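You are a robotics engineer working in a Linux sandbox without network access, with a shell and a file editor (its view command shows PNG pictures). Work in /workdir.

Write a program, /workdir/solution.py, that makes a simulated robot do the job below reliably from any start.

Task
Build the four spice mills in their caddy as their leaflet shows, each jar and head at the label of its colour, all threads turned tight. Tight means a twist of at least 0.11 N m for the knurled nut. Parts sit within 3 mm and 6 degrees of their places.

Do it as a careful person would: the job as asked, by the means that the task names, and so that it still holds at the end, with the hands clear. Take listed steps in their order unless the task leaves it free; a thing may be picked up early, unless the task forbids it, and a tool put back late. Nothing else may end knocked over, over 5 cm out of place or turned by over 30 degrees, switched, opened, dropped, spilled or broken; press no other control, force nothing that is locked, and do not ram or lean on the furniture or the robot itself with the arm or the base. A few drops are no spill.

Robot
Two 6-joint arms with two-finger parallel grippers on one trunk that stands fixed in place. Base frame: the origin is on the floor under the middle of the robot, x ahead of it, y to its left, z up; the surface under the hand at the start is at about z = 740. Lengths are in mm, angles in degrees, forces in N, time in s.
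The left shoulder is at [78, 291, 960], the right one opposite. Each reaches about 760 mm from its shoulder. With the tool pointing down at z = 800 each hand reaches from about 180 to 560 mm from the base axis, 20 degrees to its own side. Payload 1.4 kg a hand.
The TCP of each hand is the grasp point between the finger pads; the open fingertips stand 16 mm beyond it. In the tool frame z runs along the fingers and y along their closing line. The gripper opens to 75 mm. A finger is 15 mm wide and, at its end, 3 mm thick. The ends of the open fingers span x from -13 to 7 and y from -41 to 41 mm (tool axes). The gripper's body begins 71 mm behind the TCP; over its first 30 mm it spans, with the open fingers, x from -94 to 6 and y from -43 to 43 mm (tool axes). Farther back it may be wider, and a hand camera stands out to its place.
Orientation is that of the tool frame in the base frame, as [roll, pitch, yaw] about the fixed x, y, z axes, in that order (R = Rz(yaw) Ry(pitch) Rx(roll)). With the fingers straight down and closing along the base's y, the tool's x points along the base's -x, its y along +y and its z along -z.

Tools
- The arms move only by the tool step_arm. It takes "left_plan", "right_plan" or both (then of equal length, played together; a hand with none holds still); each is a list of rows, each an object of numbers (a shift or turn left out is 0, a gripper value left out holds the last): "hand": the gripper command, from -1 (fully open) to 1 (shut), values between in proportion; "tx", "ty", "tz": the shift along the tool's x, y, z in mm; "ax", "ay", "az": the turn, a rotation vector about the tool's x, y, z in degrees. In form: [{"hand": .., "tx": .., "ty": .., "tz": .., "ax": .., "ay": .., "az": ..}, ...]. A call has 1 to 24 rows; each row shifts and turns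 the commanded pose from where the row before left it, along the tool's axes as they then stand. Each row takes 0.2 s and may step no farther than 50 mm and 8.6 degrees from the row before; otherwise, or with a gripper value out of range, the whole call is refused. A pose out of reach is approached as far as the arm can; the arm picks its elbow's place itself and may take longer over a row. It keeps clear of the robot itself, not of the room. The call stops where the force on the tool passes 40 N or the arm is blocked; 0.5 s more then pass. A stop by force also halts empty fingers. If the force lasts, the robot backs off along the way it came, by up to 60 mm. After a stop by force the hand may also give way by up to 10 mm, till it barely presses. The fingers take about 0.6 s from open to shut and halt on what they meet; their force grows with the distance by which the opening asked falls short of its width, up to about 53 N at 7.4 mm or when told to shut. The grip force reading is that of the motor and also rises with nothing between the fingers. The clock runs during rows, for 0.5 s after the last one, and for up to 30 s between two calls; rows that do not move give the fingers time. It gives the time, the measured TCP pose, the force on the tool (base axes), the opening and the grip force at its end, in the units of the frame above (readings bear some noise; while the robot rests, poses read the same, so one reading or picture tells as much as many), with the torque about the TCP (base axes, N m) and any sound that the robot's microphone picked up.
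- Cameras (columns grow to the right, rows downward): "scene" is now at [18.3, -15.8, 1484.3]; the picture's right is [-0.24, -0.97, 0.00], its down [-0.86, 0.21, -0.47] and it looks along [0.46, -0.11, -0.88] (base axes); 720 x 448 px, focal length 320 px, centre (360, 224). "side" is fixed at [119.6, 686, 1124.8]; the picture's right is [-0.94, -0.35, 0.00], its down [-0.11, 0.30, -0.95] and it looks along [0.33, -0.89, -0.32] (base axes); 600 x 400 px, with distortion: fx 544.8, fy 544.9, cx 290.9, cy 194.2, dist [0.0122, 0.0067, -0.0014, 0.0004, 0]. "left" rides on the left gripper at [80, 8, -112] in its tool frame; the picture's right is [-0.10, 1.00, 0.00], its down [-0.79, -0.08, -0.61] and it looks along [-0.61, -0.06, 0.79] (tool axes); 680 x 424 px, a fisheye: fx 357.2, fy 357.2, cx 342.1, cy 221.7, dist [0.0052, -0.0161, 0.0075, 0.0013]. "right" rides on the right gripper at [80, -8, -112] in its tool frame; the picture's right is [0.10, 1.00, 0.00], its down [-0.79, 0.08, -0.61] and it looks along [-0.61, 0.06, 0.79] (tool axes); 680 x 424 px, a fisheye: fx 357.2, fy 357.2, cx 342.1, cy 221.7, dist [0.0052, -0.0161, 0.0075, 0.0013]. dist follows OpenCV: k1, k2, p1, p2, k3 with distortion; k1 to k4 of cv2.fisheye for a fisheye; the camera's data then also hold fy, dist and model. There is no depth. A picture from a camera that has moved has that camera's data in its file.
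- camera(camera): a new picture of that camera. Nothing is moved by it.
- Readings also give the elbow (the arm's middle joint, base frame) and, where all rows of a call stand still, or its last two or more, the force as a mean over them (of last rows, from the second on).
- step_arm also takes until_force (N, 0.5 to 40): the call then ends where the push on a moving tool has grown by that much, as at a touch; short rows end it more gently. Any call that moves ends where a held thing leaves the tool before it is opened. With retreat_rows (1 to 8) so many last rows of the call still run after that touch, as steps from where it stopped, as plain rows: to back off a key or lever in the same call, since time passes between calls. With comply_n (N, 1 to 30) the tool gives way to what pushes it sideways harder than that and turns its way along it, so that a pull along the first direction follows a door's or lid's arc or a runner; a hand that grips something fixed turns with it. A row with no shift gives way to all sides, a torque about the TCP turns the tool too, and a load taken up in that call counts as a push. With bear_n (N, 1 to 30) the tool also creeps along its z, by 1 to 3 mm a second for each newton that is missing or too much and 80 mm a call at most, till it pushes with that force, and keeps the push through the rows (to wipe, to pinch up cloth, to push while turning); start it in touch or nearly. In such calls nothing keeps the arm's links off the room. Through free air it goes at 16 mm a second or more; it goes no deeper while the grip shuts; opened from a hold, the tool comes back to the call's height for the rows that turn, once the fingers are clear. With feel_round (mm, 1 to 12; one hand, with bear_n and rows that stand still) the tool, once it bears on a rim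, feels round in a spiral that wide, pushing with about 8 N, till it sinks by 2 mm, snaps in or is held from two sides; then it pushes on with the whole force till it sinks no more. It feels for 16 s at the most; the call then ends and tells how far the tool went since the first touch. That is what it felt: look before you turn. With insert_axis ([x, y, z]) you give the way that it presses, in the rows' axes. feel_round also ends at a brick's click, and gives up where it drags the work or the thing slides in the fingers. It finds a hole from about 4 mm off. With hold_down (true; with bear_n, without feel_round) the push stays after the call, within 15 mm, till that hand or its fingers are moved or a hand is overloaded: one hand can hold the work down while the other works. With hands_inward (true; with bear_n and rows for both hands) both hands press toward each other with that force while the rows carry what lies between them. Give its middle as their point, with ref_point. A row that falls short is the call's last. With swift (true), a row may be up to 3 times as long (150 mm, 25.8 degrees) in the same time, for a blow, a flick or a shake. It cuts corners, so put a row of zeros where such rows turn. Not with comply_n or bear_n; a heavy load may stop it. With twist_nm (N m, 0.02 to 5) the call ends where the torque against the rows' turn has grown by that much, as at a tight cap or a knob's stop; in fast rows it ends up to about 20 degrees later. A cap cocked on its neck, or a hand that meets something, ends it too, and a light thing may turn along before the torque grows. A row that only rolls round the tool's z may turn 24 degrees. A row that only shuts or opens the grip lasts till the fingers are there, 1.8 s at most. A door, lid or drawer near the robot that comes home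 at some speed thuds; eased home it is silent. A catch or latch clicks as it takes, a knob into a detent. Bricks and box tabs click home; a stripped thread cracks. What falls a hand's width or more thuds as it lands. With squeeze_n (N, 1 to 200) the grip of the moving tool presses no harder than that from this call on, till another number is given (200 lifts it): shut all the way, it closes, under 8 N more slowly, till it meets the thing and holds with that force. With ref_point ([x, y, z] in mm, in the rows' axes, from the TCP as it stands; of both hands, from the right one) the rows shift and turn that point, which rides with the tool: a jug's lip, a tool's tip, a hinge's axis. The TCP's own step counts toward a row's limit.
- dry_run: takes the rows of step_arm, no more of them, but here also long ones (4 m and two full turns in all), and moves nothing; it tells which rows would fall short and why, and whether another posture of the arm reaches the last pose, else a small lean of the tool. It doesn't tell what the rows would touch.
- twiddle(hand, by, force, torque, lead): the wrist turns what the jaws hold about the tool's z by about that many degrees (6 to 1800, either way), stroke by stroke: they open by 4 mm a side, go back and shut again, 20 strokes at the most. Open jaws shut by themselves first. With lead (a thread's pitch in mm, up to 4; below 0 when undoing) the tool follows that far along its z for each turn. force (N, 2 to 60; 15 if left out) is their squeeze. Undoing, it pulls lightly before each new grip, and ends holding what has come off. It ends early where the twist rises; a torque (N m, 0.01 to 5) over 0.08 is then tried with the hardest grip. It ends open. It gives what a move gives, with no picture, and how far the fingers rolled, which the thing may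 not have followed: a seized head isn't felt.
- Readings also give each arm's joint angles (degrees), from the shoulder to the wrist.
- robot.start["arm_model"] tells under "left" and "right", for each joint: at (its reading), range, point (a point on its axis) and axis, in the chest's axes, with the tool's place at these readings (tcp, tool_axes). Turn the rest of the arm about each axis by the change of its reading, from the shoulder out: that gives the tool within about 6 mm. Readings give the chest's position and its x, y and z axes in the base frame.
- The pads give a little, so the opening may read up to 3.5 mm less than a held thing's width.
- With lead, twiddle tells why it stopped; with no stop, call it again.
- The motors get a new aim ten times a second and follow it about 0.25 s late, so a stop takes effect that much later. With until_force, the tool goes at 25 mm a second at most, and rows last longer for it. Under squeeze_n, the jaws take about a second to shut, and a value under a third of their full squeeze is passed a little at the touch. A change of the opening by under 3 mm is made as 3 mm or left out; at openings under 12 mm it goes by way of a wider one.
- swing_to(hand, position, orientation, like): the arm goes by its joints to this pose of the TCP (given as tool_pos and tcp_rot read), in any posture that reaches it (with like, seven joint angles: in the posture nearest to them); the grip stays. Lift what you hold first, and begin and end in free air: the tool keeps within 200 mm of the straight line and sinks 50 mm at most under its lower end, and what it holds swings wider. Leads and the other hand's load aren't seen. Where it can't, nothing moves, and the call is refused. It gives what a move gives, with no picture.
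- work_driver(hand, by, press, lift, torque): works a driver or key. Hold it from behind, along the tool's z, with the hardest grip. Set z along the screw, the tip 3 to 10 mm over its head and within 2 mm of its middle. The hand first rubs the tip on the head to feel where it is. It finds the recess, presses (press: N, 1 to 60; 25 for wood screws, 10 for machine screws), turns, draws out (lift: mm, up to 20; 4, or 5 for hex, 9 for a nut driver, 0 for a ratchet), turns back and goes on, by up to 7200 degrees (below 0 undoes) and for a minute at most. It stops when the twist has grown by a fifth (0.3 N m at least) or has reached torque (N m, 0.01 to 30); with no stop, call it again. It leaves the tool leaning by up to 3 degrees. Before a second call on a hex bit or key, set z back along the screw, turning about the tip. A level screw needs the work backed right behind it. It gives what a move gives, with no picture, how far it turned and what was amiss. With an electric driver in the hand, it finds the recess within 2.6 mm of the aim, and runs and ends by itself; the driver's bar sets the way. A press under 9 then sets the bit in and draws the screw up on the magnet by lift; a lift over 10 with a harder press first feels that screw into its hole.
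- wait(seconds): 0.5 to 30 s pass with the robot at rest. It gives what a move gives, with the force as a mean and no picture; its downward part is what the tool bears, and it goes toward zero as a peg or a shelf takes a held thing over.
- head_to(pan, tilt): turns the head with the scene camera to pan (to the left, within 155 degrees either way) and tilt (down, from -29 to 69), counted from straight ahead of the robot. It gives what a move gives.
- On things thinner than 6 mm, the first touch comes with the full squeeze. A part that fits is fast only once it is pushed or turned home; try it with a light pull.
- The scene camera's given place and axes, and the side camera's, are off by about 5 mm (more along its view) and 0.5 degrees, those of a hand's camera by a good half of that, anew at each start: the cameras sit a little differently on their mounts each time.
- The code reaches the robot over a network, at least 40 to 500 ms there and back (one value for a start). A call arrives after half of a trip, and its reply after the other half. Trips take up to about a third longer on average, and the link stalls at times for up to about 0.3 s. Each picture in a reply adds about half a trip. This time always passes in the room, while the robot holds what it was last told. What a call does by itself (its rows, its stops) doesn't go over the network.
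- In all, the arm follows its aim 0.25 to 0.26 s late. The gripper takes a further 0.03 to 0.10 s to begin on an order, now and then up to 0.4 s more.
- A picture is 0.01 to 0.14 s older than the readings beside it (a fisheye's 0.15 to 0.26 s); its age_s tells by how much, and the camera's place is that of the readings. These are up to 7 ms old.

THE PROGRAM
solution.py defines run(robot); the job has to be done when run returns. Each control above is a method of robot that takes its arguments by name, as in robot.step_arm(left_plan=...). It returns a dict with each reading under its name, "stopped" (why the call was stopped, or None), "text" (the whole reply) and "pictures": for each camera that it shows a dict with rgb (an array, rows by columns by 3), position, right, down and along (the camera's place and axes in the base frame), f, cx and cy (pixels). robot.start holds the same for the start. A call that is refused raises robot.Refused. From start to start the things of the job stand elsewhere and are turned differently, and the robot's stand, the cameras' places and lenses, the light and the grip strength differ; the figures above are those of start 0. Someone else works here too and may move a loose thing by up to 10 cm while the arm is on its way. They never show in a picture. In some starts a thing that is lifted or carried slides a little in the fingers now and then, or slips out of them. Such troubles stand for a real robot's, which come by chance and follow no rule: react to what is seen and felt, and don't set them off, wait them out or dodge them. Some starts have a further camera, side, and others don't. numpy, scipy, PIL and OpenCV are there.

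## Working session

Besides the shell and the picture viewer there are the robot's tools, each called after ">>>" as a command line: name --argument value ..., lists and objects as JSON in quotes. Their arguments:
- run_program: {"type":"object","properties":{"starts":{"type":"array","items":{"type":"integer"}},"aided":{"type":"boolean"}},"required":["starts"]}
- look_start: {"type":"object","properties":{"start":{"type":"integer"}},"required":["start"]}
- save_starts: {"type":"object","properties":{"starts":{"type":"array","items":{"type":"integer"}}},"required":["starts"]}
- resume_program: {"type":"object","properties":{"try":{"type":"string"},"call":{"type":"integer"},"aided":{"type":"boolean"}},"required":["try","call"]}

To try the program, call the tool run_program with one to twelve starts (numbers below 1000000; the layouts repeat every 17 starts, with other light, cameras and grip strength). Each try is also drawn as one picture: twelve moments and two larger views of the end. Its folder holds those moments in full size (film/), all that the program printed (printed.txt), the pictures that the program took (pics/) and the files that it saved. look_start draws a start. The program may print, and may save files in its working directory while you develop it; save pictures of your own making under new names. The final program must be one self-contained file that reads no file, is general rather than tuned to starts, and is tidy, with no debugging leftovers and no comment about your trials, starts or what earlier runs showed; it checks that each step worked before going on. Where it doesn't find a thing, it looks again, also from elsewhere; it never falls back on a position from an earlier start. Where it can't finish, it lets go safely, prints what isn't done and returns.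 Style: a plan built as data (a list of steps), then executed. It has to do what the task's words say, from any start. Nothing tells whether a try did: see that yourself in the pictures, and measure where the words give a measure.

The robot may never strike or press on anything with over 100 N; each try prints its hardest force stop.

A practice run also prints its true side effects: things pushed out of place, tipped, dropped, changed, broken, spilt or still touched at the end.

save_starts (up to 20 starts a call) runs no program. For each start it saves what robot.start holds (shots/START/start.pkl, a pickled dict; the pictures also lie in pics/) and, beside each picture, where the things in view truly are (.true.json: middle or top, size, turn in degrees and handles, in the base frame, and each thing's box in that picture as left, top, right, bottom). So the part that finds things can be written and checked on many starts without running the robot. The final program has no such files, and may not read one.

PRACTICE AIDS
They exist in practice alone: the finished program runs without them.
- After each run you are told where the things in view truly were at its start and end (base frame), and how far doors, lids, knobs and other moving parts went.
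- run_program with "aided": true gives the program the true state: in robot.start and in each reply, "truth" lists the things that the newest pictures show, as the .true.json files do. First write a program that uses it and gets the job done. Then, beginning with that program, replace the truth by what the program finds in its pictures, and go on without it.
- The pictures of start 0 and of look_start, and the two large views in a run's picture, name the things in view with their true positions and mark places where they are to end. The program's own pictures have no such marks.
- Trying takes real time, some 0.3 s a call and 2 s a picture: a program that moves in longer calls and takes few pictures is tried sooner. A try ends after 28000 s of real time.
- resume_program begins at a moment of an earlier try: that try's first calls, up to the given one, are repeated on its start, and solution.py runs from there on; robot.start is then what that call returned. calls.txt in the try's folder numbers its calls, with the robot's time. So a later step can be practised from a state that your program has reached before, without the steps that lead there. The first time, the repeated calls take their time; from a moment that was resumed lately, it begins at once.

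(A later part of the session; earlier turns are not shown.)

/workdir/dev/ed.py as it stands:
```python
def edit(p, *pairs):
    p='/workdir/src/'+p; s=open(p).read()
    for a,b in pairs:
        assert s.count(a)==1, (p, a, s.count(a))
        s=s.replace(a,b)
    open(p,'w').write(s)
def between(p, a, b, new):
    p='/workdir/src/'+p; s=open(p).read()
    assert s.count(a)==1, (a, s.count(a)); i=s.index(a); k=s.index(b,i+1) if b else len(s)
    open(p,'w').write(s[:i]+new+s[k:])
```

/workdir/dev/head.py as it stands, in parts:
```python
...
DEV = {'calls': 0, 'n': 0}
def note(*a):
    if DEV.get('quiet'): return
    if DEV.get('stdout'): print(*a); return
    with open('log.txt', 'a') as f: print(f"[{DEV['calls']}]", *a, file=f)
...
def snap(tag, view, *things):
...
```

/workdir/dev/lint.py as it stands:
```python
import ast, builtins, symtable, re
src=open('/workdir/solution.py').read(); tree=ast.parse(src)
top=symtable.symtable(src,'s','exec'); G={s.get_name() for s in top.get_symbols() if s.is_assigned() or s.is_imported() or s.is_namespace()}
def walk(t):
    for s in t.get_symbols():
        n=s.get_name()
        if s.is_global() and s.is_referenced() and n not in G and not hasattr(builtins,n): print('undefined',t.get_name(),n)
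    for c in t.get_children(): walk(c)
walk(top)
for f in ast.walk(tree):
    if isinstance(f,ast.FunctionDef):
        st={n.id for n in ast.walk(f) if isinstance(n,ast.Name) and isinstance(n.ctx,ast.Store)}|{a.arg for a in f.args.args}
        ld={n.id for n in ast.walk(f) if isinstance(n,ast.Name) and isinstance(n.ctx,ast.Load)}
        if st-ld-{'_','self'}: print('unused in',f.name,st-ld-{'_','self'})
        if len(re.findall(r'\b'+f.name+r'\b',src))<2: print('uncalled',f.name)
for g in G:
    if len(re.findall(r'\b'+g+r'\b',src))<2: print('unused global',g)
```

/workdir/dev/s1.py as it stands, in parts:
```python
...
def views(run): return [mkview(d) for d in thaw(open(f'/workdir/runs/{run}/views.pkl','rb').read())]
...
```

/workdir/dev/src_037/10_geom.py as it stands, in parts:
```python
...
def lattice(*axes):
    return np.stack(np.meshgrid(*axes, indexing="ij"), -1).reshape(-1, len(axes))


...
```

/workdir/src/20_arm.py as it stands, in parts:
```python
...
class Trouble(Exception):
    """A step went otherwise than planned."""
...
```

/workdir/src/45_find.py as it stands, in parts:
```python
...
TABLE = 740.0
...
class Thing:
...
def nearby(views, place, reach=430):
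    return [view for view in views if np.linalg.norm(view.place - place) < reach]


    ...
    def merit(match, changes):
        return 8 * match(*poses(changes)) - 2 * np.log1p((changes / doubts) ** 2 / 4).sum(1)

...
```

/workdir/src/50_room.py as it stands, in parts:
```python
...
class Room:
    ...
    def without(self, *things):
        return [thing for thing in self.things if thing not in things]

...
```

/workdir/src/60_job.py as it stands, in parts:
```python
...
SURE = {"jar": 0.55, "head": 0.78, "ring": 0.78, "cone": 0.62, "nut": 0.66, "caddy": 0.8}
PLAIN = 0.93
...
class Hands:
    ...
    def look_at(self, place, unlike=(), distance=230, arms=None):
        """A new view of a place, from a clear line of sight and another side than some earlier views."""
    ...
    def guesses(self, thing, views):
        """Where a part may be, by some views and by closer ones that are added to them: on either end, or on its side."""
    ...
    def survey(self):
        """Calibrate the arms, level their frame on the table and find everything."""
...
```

```bash
cd /workdir/dev; grep -n "TIP\|RIGHT\|TROUBLE\|STOOD\|FAILED\|candidate" ../runs/039_start2/log.txt | cut -c1-170 | tail -42; for s in 0 4 7 8 13; do echo == $s; grep "TIP\|RIGHT\|TROUBLE [^t]\|FAILED\|candidate" ../runs/039_start$s/log.txt | cut -c1-130; done | head -120
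```

```text
109:[246] candidate nut [ 532.   -362.25  754.  ] [ 0.  0. -1.] 0.47 6
110:[248] candidate nut [ 396.5  -212.75  754.  ] [ 0.  0. -1.] 0.24 3
111:[257] candidate nut [503.48 -97.09 751.  ] [0.96 0.29 0.  ] 0.33 4
112:[264] candidate nut [629.55 355.51 751.  ] [-0.98 -0.2   0.  ] 0.09 3
113:[270] candidate nut [600.03 374.94 751.  ] [-0.41  0.91  0.  ] 0.08 6
114:[281] candidate nut [ 339.97 -206.95  751.  ] [0.14 0.99 0.  ] 0.13 6
115:[288] candidate nut [ 535.59 -361.5   751.  ] [-1.   -0.01  0.  ] 0.64 8
116:[299] candidate nut [ 410.13 -215.4   751.  ] [-0.89 -0.45  0.  ] 0.21 11
119:[356] candidate nut [ 531.75 -362.5   754.  ] [ 0.  0. -1.] 0.39 21
120:[359] candidate nut [532.5 333.5 754. ] [ 0.  0. -1.] 0.35 9
122:[362] candidate nut [547.75 353.75 740.  ] [0. 0. 1.] 0.31 12
125:[372] candidate nut [498.47 108.31 751.  ] [-0.24  0.97  0.  ] 0.31 6
126:[379] candidate nut [617.29 180.56 751.  ] [-0.15 -0.99  0.  ] 0.4 8
127:[387] candidate nut [447.61 300.77 751.  ] [-0.39  0.92  0.  ] 0.3 9
128:[393] candidate nut [ 535.57 -361.83  751.  ] [-1.   -0.01  0.  ] 0.57 12
129:[403] candidate nut [526.82 343.59 751.  ] [ 0.83 -0.55  0.  ] 0.34 14
130:[409] candidate nut [533.71 350.84 751.  ] [0.48 0.88 0.  ] 0.44 14
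131:[409] TROUBLE the nut cannot be found
132:[423] candidate nut [ 328.75 -207.5   754.  ] [ 0.  0. -1.] 0.38 2
133:[425] candidate nut [ 394.75 -214.5   754.  ] [ 0.  0. -1.] 0.27 3
134:[427] candidate nut [ 532.   -362.25  754.  ] [ 0.  0. -1.] 0.44 7
135:[434] candidate nut [ 535.22 -361.38  751.  ] [-1.   -0.04  0.  ] 0.71 8
136:[444] candidate nut [515.03 -96.37 751.  ] [-0.98 -0.18  0.  ] 0.4 4
137:[451] candidate nut [634.92 358.96 751.  ] [-0.84 -0.55  0.  ] 0.11 3
139:[460] candidate nut [ 314.46 -214.12  751.  ] [ 1.   -0.08  0.  ] 0.14 6
140:[469] candidate nut [ 404.33 -217.83  751.  ] [1.   0.01 0.  ] 0.36 11
141:[475] candidate nut [ 535.22 -361.38  751.  ] [-1.   -0.04  0.  ] 0.71 8
144:[531] candidate nut [315.25 355.   740.  ] [0. 0. 1.] 0.4 3
145:[533] candidate nut [599.75 165.5  740.  ] [0. 0. 1.] 0.34 7
146:[536] candidate nut [ 531.5  -363.75  740.  ] [0. 0. 1.] 0.35 25
147:[542] candidate nut [623.01 180.19 751.  ] [ 0.37 -0.93  0.  ] 0.87 4
148:[550] candidate nut [289.98 218.78 751.  ] [-0.63 -0.78  0.  ] 0.0 5
149:[556] candidate nut [557.76 316.86 751.  ] [ 0.87 -0.5   0.  ] 0.62 7
150:[563] candidate nut [299.76 369.6  751.  ] [ 0.7  -0.71  0.  ] 0.39 5
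151:[571] candidate nut [584.32 170.65 751.  ] [0.91 0.42 0.  ] 0.53 5
152:[578] candidate nut [ 534.94 -361.64  751.  ] [-1.   -0.02  0.  ] 0.61 12
153:[578] TROUBLE there is no way to stand the nut on the table
154:[579] TROUBLE there is no way to stand the nut on the table
155:[580] TROUBLE there is no way to stand the nut on the table
156:[581] TROUBLE there is no way to stand the nut on the table
157:[582] TROUBLE there is no way to stand the nut on the table
158:[582] FAILED there is no way to stand the nut on the table
== 0
[84] TIP nut [ 255.  -281.5  740. ] 16.6 [524.92  78.27 750.84] [-0.26 -0.95  0.17] right -40.0 -50
[105] TIP nut [524.92  78.27 751.  ] 16.6 [573.25 102.25 756.04] [-0.27 -0.21 -0.94] left -110 -130.0
[149] candidate nut [569.25  97.75 740.  ] [0. 0. 1.] 1.08 5
[149] TIP green head [ 420.75 -405.    740.  ] 6.9 [ 393.64 -419.27  762.27] [0.63 0.76 0.17] right 50.0 60
[175] TIP green head [ 393.64 -419.27  762.6 ] 6.3 [ 403.25 -407.75  775.66] [-0.3   0.17 -0.94] right -110 -130.0
[210] candidate head [ 400.75 -409.    770.  ] [ 0.  0. -1.] 1.2 5
[210] RIGHT green head [ 400.75 -409.    770.  ] 180 right lean -140.0 -130 1.6 4.7 [ 393.25 -412.75  767.48] [ 0.    0.98 -0.17] 
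[231] RIGHT green head [ 393.25 -412.75  762.6 ] 90 right lean 70 40.0 2.6 1.5 [ 373.25 -287.75  751.2 ] [0.5  0.07 0.87] -1
[254] TIP nut [ 491.5  -391.75  740.  ] 14.5 [ 399.04 -412.37  750.84] [0.66 0.73 0.17] right 50.0 60
[294] candidate nut [ 417.   -391.75  754.  ] [ 0.  0. -1.] 1.22 5
[294] RIGHT nut [ 417.   -391.75  754.  ] 180 right lean -130.0 -120 4.3 5.4 [ 316.38 -143.16  752.66] [-0.49  0.85 -0.17] 120
[315] RIGHT nut [ 316.38 -143.16  751.  ] 120 left lean -50 -20.0 2.7 3.2 [303.25 -27.75 745.5 ] [0.13 0.48 0.87] -2
[337] TIP ring [304.5  -74.75 740.  ] 7.7 [ 303.85 -109.27  754.98] [-0.07 -0.98  0.17] right -30.0 -40
[375] candidate ring [ 307.25 -396.75  740.  ] [0. 0. 1.] 0.41 2
[378] candidate ring [268.25  37.25 740.  ] [0. 0. 1.] 0.34 3
[384] candidate ring [ 305.  -115.5  740. ] [0. 0. 1.] 0.42 6
[393] candidate ring [ 301.07 -107.77  755.2 ] [-0.08 -1.    0.  ] 1.15 8
[393] RIGHT ring [ 301.07 -107.77  755.2 ] -95 right lean -70 -40.0 0.6 4.5 [ 383.25 -387.75  747.6 ] [-0.13  0.48  0.87] 2
[417] TIP red head [ 315.5  -434.75  740.  ] 6.1 [ 288.98 -412.37  762.27] [0.94 0.3  0.17] right 40.0 50
[451] candidate head [ 306.75 -406.    770.  ] [ 0.  0. -1.] 0.4 5
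[454] candidate head [ 464.75 -424.25  770.  ] [ 0.  0. -1.] 0.37 5
[457] candidate head [ 316.75 -446.    740.  ] [0. 0. 1.] 0.21 6
[466] candidate head [ 286.62 -410.44  762.6 ] [0.94 0.33 0.  ] 1.4 9
[466] RIGHT red head [ 286.62 -410.44  762.6 ] 19 right lean 80 50.0 0.8 2.6 [ 453.25 -387.75  751.2 ] [ 0.5  -0.07  0.87] 1
== 4
[82] TIP FAILED no way to tip
[97] candidate nut [ 240.25 -164.    740.  ] [0. 0. 1.] 0.96 5
[97] TIP red head [ 297.75 -228.25  740.  ] 8.1 [ 279.05 -243.47  762.27] [0.57 0.8  0.17] right 50.0 60
[121] TIP red head [ 279.05 -243.47  762.6 ] 8.5 [ 287.75 -231.25  775.92] [ 0.09  0.33 -0.94] right 130 150.0
[156] candidate head [ 294.75 -221.25  770.  ] [ 0.  0. -1.] 1.3 5
[156] RIGHT red head [ 294.75 -221.25  770.  ] 180 left lean -130.0 -120 3.5 2.8 [247.75  93.75 767.48] [ 0.    0.98 -0.17] 90
[179] RIGHT red head [247.75  93.75 762.6 ] 90 left lean -60 -30.0 2.1 2.7 [257.75  48.75 751.2 ] [-0.07  0.5   0.87] 1
[198] TIP nut [ 206. -252.  740.] 9.9 [ 289.74 -225.32  750.84] [-0.31 -0.93  0.17] right -40.0 -50
[203] TIP FAILED the nut is not where it was
[223] candidate nut [ 300.5  -240.75  740.  ] [0. 0. 1.] 1.31 4
[223] TIP ring [280.5 -17.  740. ] 7.9 [298.82 -22.82 754.98] [-0.12 -0.98  0.17] right -30.0 -40
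[257] candidate ring [ 441.25 -304.75  740.  ] [0. 0. 1.] 0.27 2
[259] candidate ring [ 266.   -289.25  740.  ] [0. 0. 1.] 0.35 2
[263] candidate ring [233.5 220.  740. ] [0. 0. 1.] 0.31 2
[273] candidate ring [299.14 -21.27 755.2 ] [-0.13 -0.99  0.  ] 1.12 7
[273] RIGHT ring [299.14 -21.27 755.2 ] -97 left lean 80 50.0 0.8 2.8 [307.75 -41.25 747.6 ] [ 0.13 -0.48  0.87] 2
[294] TIP green head [ 379.5  -297.75  740.  ] 5.7 [ 354.04 -315.15  762.27] [ 0.9  -0.4   0.17] right 50.0 60
[329] candidate head [ 368.5  -310.75  740.  ] [0. 0. 1.] 0.47 5
[331] candidate head [ 557.   -420.75  740.  ] [0. 0. 1.] 0.36 2
[333] candidate head [ 459.75 -421.75  770.  ] [ 0.  0. -1.] 0.29 5
[341] candidate head [ 358.   -306.27  762.6 ] [ 0.91 -0.41  0.  ] 1.17 9
[341] RIGHT green head [ 358.   -306.27  762.6 ] -24 right lean 70 40.0 3.5 1.4 [ 377.75 -251.25  751.2 ] [0.5  0.07 0.87] -1
== 7
[85] TIP nut [ 319. -133.  740.] 10.6 [ 298.94 -107.92  750.84] [0.8  0.58 0.17] right 50.0 60
[104] TIP nut [ 298.94 -107.92  751.  ] 8.4 [614.   225.75 755.96] [-0.34  0.   -0.94] left -110 -130.0
[116] TIP FAILED the fingers did not get hold of the nut
[133] candidate nut [315.   -98.25 754.  ] [ 0.  0. -1.] 1.45 5
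[133] RIGHT nut [315.   -98.25 754.  ] 180 right lean 150.0 140 4.1 4.0 [360.88  -9.66 752.66] [ 0.49  0.85 -0.17] 60
[158] RIGHT nut [360.88  -9.66 751.  ] 60 left lean -60 -30.0 3.1 4.2 [284.   105.75 745.45] [-0.07  0.5   0.87] 1
[184] TIP green head [ 421.25 -358.75  740.  ] 8.0 [345.63 -44.77 762.27] [-0.76 -0.62  0.17] right -40.0 -50
[204] TIP green head [345.63 -44.77 762.6 ] 5.6 [614.   225.75 775.66] [-0.34  0.   -0.94] left -110 -130.0
[242] candidate head [335.25 277.25 740.  ] [0. 0. 1.] 0.49 2
[244] candidate head [608.  228.5 770. ] [ 0.  0. -1.] 1.1 6
[244] RIGHT green head [608.  228.5 770. ] 180 left lean -130.0 -120 4.7 3.4 [346.99 -46.75 767.48] [-0.85 -0.49 -0.17] -150
[270] RIGHT green head [346.99 -46.75 762.6 ] -150 right lean -60 -30.0 0.7 2.6 [ 334.   -374.25  751.3 ] [-0.48  0.13  0.87] 2
[293] TIP nut [ 525.5 -277.   740. ] 11.3 [ 300.18 -109.2   750.84] [0.6  0.78 0.17] right 50.0 60
[331] candidate nut [ 510.25 -243.75  740.  ] [0. 0. 1.] 0.48 3
[337] candidate nut [ 313.75 -105.5   740.  ] [0. 0. 1.] 0.47 5
[339] candidate nut [543.75  64.75 740.  ] [0. 0. 1.] 0.53 1
[345] candidate nut [532.28  52.26 751.  ] [ 0.1  -0.99  0.  ] 0.58 3
[355] candidate nut [ 260.47 -442.4   751.  ] [ 0.92 -0.4   0.  ] 0.3 3
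[363] candidate nut [586.13  95.65 751.  ] [-0.35 -0.93  0.  ] 0.38 7
[374] candidate nut [ 493.73 -249.13  751.  ] [ 0.99 -0.14  0.  ] 0.0 4
[385] candidate nut [ 307.32 -113.89  751.  ] [0.58 0.81 0.  ] 0.73 8
[395] candidate nut [546.06  34.84 751.  ] [0.58 0.82 0.  ] 0.4 5
[395] RIGHT nut [ 307.32 -113.89  751.  ] 54 left lean 80 50.0 2.7 4.2 [ 364.   -104.25  745.31] [ 0.25 -0.43  0.87] 3
[416] TIP ring [451.25  94.25 740.  ] 7.8 [622.38 227.18 754.98] [-0.97 -0.17  0.17] left -30.0 -40
[428] TIP FAILED the fingers did not get hold of the ring
[443] candidate ring [462.75 101.25 740.  ] [0. 0. 1.] 1.47 5
[443] TIP green head [ 334.   -374.25  740.  ] 5.5 [ 518.22 -429.02  762.27] [-0.93  0.31  0.17] right -30.0 -40
[479] candidate head [ 506.5 -430.5  770. ] [ 0.  0. -1.] 0.38 5
[482] candidate head [ 589.5  -529.25  740.  ] [0. 0. 1.] 0.37 6
[484] candidate head [ 514.   -241.25  740.  ] [0. 0. 1.] 0.28 5
[491] candidate head [ 515.98 -435.68  762.6 ] [-0.95  0.32  0.  ] 1.2 7
[491] RIGHT green head [ 515.98 -435.68  762.6 ] 161 right lean -50 -20.0 3.4 1.4 [ 334.   -374.25  751.3 ] [-0.48  0.13  0.87] 2
== 8
[86] TIP nut [ 312.   -112.25  740.  ] 16.4 [296.38 -99.35 750.84] [0.57 0.8  0.17] left 50.0 60
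[119] TIP nut [296.38 -99.35 751.  ] 9.0 [300.   -94.25 756.04] [ 0.13 -0.32 -0.94] right 130 150.0
[125] TIP FAILED the nut rests on another side
[139] candidate nut [461.5  38.  740. ] [0. 0. 1.] 0.38 2
[142] candidate nut [310.75 -76.25 754.  ] [ 0.  0. -1.] 1.5 5
[142] RIGHT nut [310.75 -76.25 754.  ] 180 left lean 150.0 140 4.8 4.5 [ 300.   -218.    752.66] [-0.   -0.98 -0.17] -90
[171] RIGHT nut [ 300. -218.  751.] -90 right lean -60 -30.0 3.1 4.2 [250.   -84.25 745.45] [-0.5  -0.07  0.87] -1
[192] TIP FAILED no way to tip
[207] candidate head [ 344.5 -280.5  740. ] [0. 0. 1.] 1.38 5
[207] TIP FAILED no way to tip
[224] candidate nut [ 242. -231.  740.] [0. 0. 1.] 1.23 5
[224] TIP ring [ 315.75 -170.75  740.  ] 8.7 [ 302.71 -118.61  754.98] [0.85 0.51 0.17] left 50.0 60
[244] TIP FAILED the ring does not get down to the table
[269] candidate ring [400.25 266.   740.  ] [0. 0. 1.] 1.64 5
[269] TIP FAILED no way to tip
[286] candidate head [ 281.75 -290.5   740.  ] [0. 0. 1.] 1.63 5
== 13
[91] TIP nut [372.5  -44.75 740.  ] 10.7 [ 345.34 -431.34  750.84] [ 0.89 -0.42  0.17] right 50.0 60
[110] TIP nut [ 345.34 -431.34  751.  ] 7.4 [ 351.   -434.    756.06] [ 0.33 -0.09 -0.94] right 130 150.0
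[113] TIP FAILED the nut rests on another side
[129] candidate nut [ 367.5 -439.5  754. ] [ 0.  0. -1.] 1.36 5
[129] RIGHT nut [ 367.5 -439.5  754. ] 180 right lean 150.0 140 4.1 4.3 [281.   109.75 752.66] [ 0.    0.98 -0.17] 90
[152] RIGHT nut [281.   109.75 751.  ] 90 left lean -90 -90 1.6 0.3 [ 284.12 -109.41  751.  ] [-0.5   0.87  0.  ] 120
[177] RIGHT nut [ 284.12 -109.41  751.  ] 120 left lean -60 -30.0 2.1 4.3 [271.     6.   745.45] [-0.5   0.07  0.87] 1
[198] TIP red head [ 300.5  -280.25  740.  ] 7.8 [ 359.38 -446.44  762.27] [-0.55  0.82  0.17] right -30.0 -40
[223] TIP red head [ 359.38 -446.44  762.6 ] 5.4 [ 351.   -434.    775.85] [-0.21  0.27 -0.94] right -120 -140.0
[255] candidate head [ 349.5 -431.5  770. ] [ 0.  0. -1.] 1.32 5
[255] RIGHT red head [ 349.5 -431.5  770. ] 180 right lean -140.0 -130 1.4 4.6 [ 298.5  -241.01  767.48] [-0.49 -0.85 -0.17] -120
[276] RIGHT red head [ 298.5  -241.01  762.6 ] -120 right lean -60 -30.0 1.4 2.6 [ 291.   -254.    750.91] [-0.5   0.    0.87] 0
[296] TIP nut [530.   -48.25 740.  ] 11.0 [ 344.78 -433.38  750.84] [ 0.98 -0.1   0.17] right 50.0 60
[299] TIP FAILED the nut is out of sight
[317] candidate nut [529.25 -47.25 740.  ] [0. 0. 1.] 0.9 5
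[319] candidate nut [500.5  127.75 754.  ] [ 0.  0. -1.] 0.68 2
[322] candidate nut [457.  41. 754.] [ 0.  0. -1.] 0.32 3
[332] candidate nut [533.76 -54.77 751.  ] [-0.44  0.9   0.  ] 0.56 8
[340] candidate nut [455.32  23.11 751.  ] [-0.03  1.    0.  ] 0.37 6
[348] candidate nut [467.46 101.09 751.  ] [-0.95 -0.32  0.  ] 0.54 2
[354] candidate nut [532.72 -55.42 751.  ] [-0.32  0.95  0.  ] 0.63 11
```

```bash
cd /workdir/dev; cat > e_.py <<'EOF'
from ed import *
between('60_job.py','        views, (front, back, right, left) = [], self.room.area','    def survey(self',
'''        def merit(found):
            doubt = found.fallen * (0.06 + np.linalg.norm(found.place - thing.place) / 1500)
            return (found.score - doubt) * (found.seen > 1 + found.fallen)

        views, guesses, (front, back, right, left) = [], [], self.room.area
        near = lattice(thing.place[0] + np.array([-40, 40]), thing.place[1] + np.array([-50, 50]), [TABLE])
        everywhere = lattice(np.linspace(front + 70, back - 90, 3), np.linspace(right + 60, left - 60, 6), [TABLE])
        for places, allowance in ((near, 0.0), (everywhere, 0.1)):
            for place in places:
                views += self.look_at(place, nearby(views, place, 300), 280)
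            for found in self.guesses(thing, views):
                note('candidate', found, found.place, found.axes[:, 2], round(found.score, 2), found.seen)  #DEV
                snap(f'candidate {found.kind} {found.score:.2f}', views[-1], found)  #DEV
                guesses.append(found)
                if merit(found) > PLAIN:
                    break
            found = max(guesses, key=merit)
            if merit(found) > SURE[thing.kind] - allowance * found.lying:
                thing.place, thing.axes = found.place, found.axes
                self.room.things = [*self.room.without(thing), thing]
                return views
        raise Trouble(f"the {thing} cannot be found")

''')
EOF
python e_.py; grep -n "def search" -A32 ../src/60_job.py | head -40; cat final.py; cat doc.txt
```

```text
152:    def search(self, thing):
153-        """Look for a loose part round its last place, then all over the table; gives the new views."""
154-        def merit(found):
155-            doubt = found.fallen * (0.06 + np.linalg.norm(found.place - thing.place) / 1500)
156-            return (found.score - doubt) * (found.seen > 1 + found.fallen)
157-
158-        views, guesses, (front, back, right, left) = [], [], self.room.area
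159-        near = lattice(thing.place[0] + np.array([-40, 40]), thing.place[1] + np.array([-50, 50]), [TABLE])
160-        everywhere = lattice(np.linspace(front + 70, back - 90, 3), np.linspace(right + 60, left - 60, 6), [TABLE])
161-        for places, allowance in ((near, 0.0), (everywhere, 0.1)):
162-            for place in places:
163-                views += self.look_at(place, nearby(views, place, 300), 280)
164-            for found in self.guesses(thing, views):
165-                note('candidate', found, found.place, found.axes[:, 2], round(found.score, 2), found.seen)  #DEV
166-                snap(f'candidate {found.kind} {found.score:.2f}', views[-1], found)  #DEV
167-                guesses.append(found)
168-                if merit(found) > PLAIN:
169-                    break
170-            found = max(guesses, key=merit)
171-            if merit(found) > SURE[thing.kind] - allowance * found.lying:
172-                thing.place, thing.axes = found.place, found.axes
173-                self.room.things = [*self.room.without(thing), thing]
174-                return views
175-        raise Trouble(f"the {thing} cannot be found")
176-
177-    def survey(self):
178-        """Calibrate the arms, level their frame on the table and find everything."""
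179-        self.park()
180-        self.room, views = Room(), self.look_round()
181-        points = calibrate(self.arms, views)
182-        self.caddy = find_caddy(views)
183-        if self.caddy.score < SURE["caddy"]:
184-            raise Trouble("the caddy was not found")
# final.py : the clean solution.py (no DEV lines)
import glob
text = open('/workdir/dev/doc.txt').read() + ''.join(open(f).read() for f in sorted(glob.glob('/workdir/src/[1-9]*.py')))
lines = [l for l in text.split('\n') if '#DEV' not in l]
text = '\n'.join(lines)
while '\n\n\n\n' in text: text = text.replace('\n\n\n\n', '\n\n\n')
assert 'DEV' not in text and 'note(' not in text and 'snap(' not in text
compile(text, 'solution.py', 'exec')
open('/workdir/solution.py', 'w').write(text)
print(len(lines), 'lines')
"""Build the four spice mills in their caddy: jars, rings, cones, heads and nuts, in the leaflet's order.

The hand cameras first look round the table; from these views the arms are calibrated and all things are found by their
outlines. Each part is then taken and brought to its seat under the hand's camera, and looked at once it is let go.
The nuts are turned down stroke by stroke till the twist rises. PLAN, at the end, lists the steps.
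"""
```

```bash
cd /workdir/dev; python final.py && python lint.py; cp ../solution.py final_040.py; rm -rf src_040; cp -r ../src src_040
```

```text
2136 lines
uncalled run
uncalled __call__
uncalled __str__
unused global run
```

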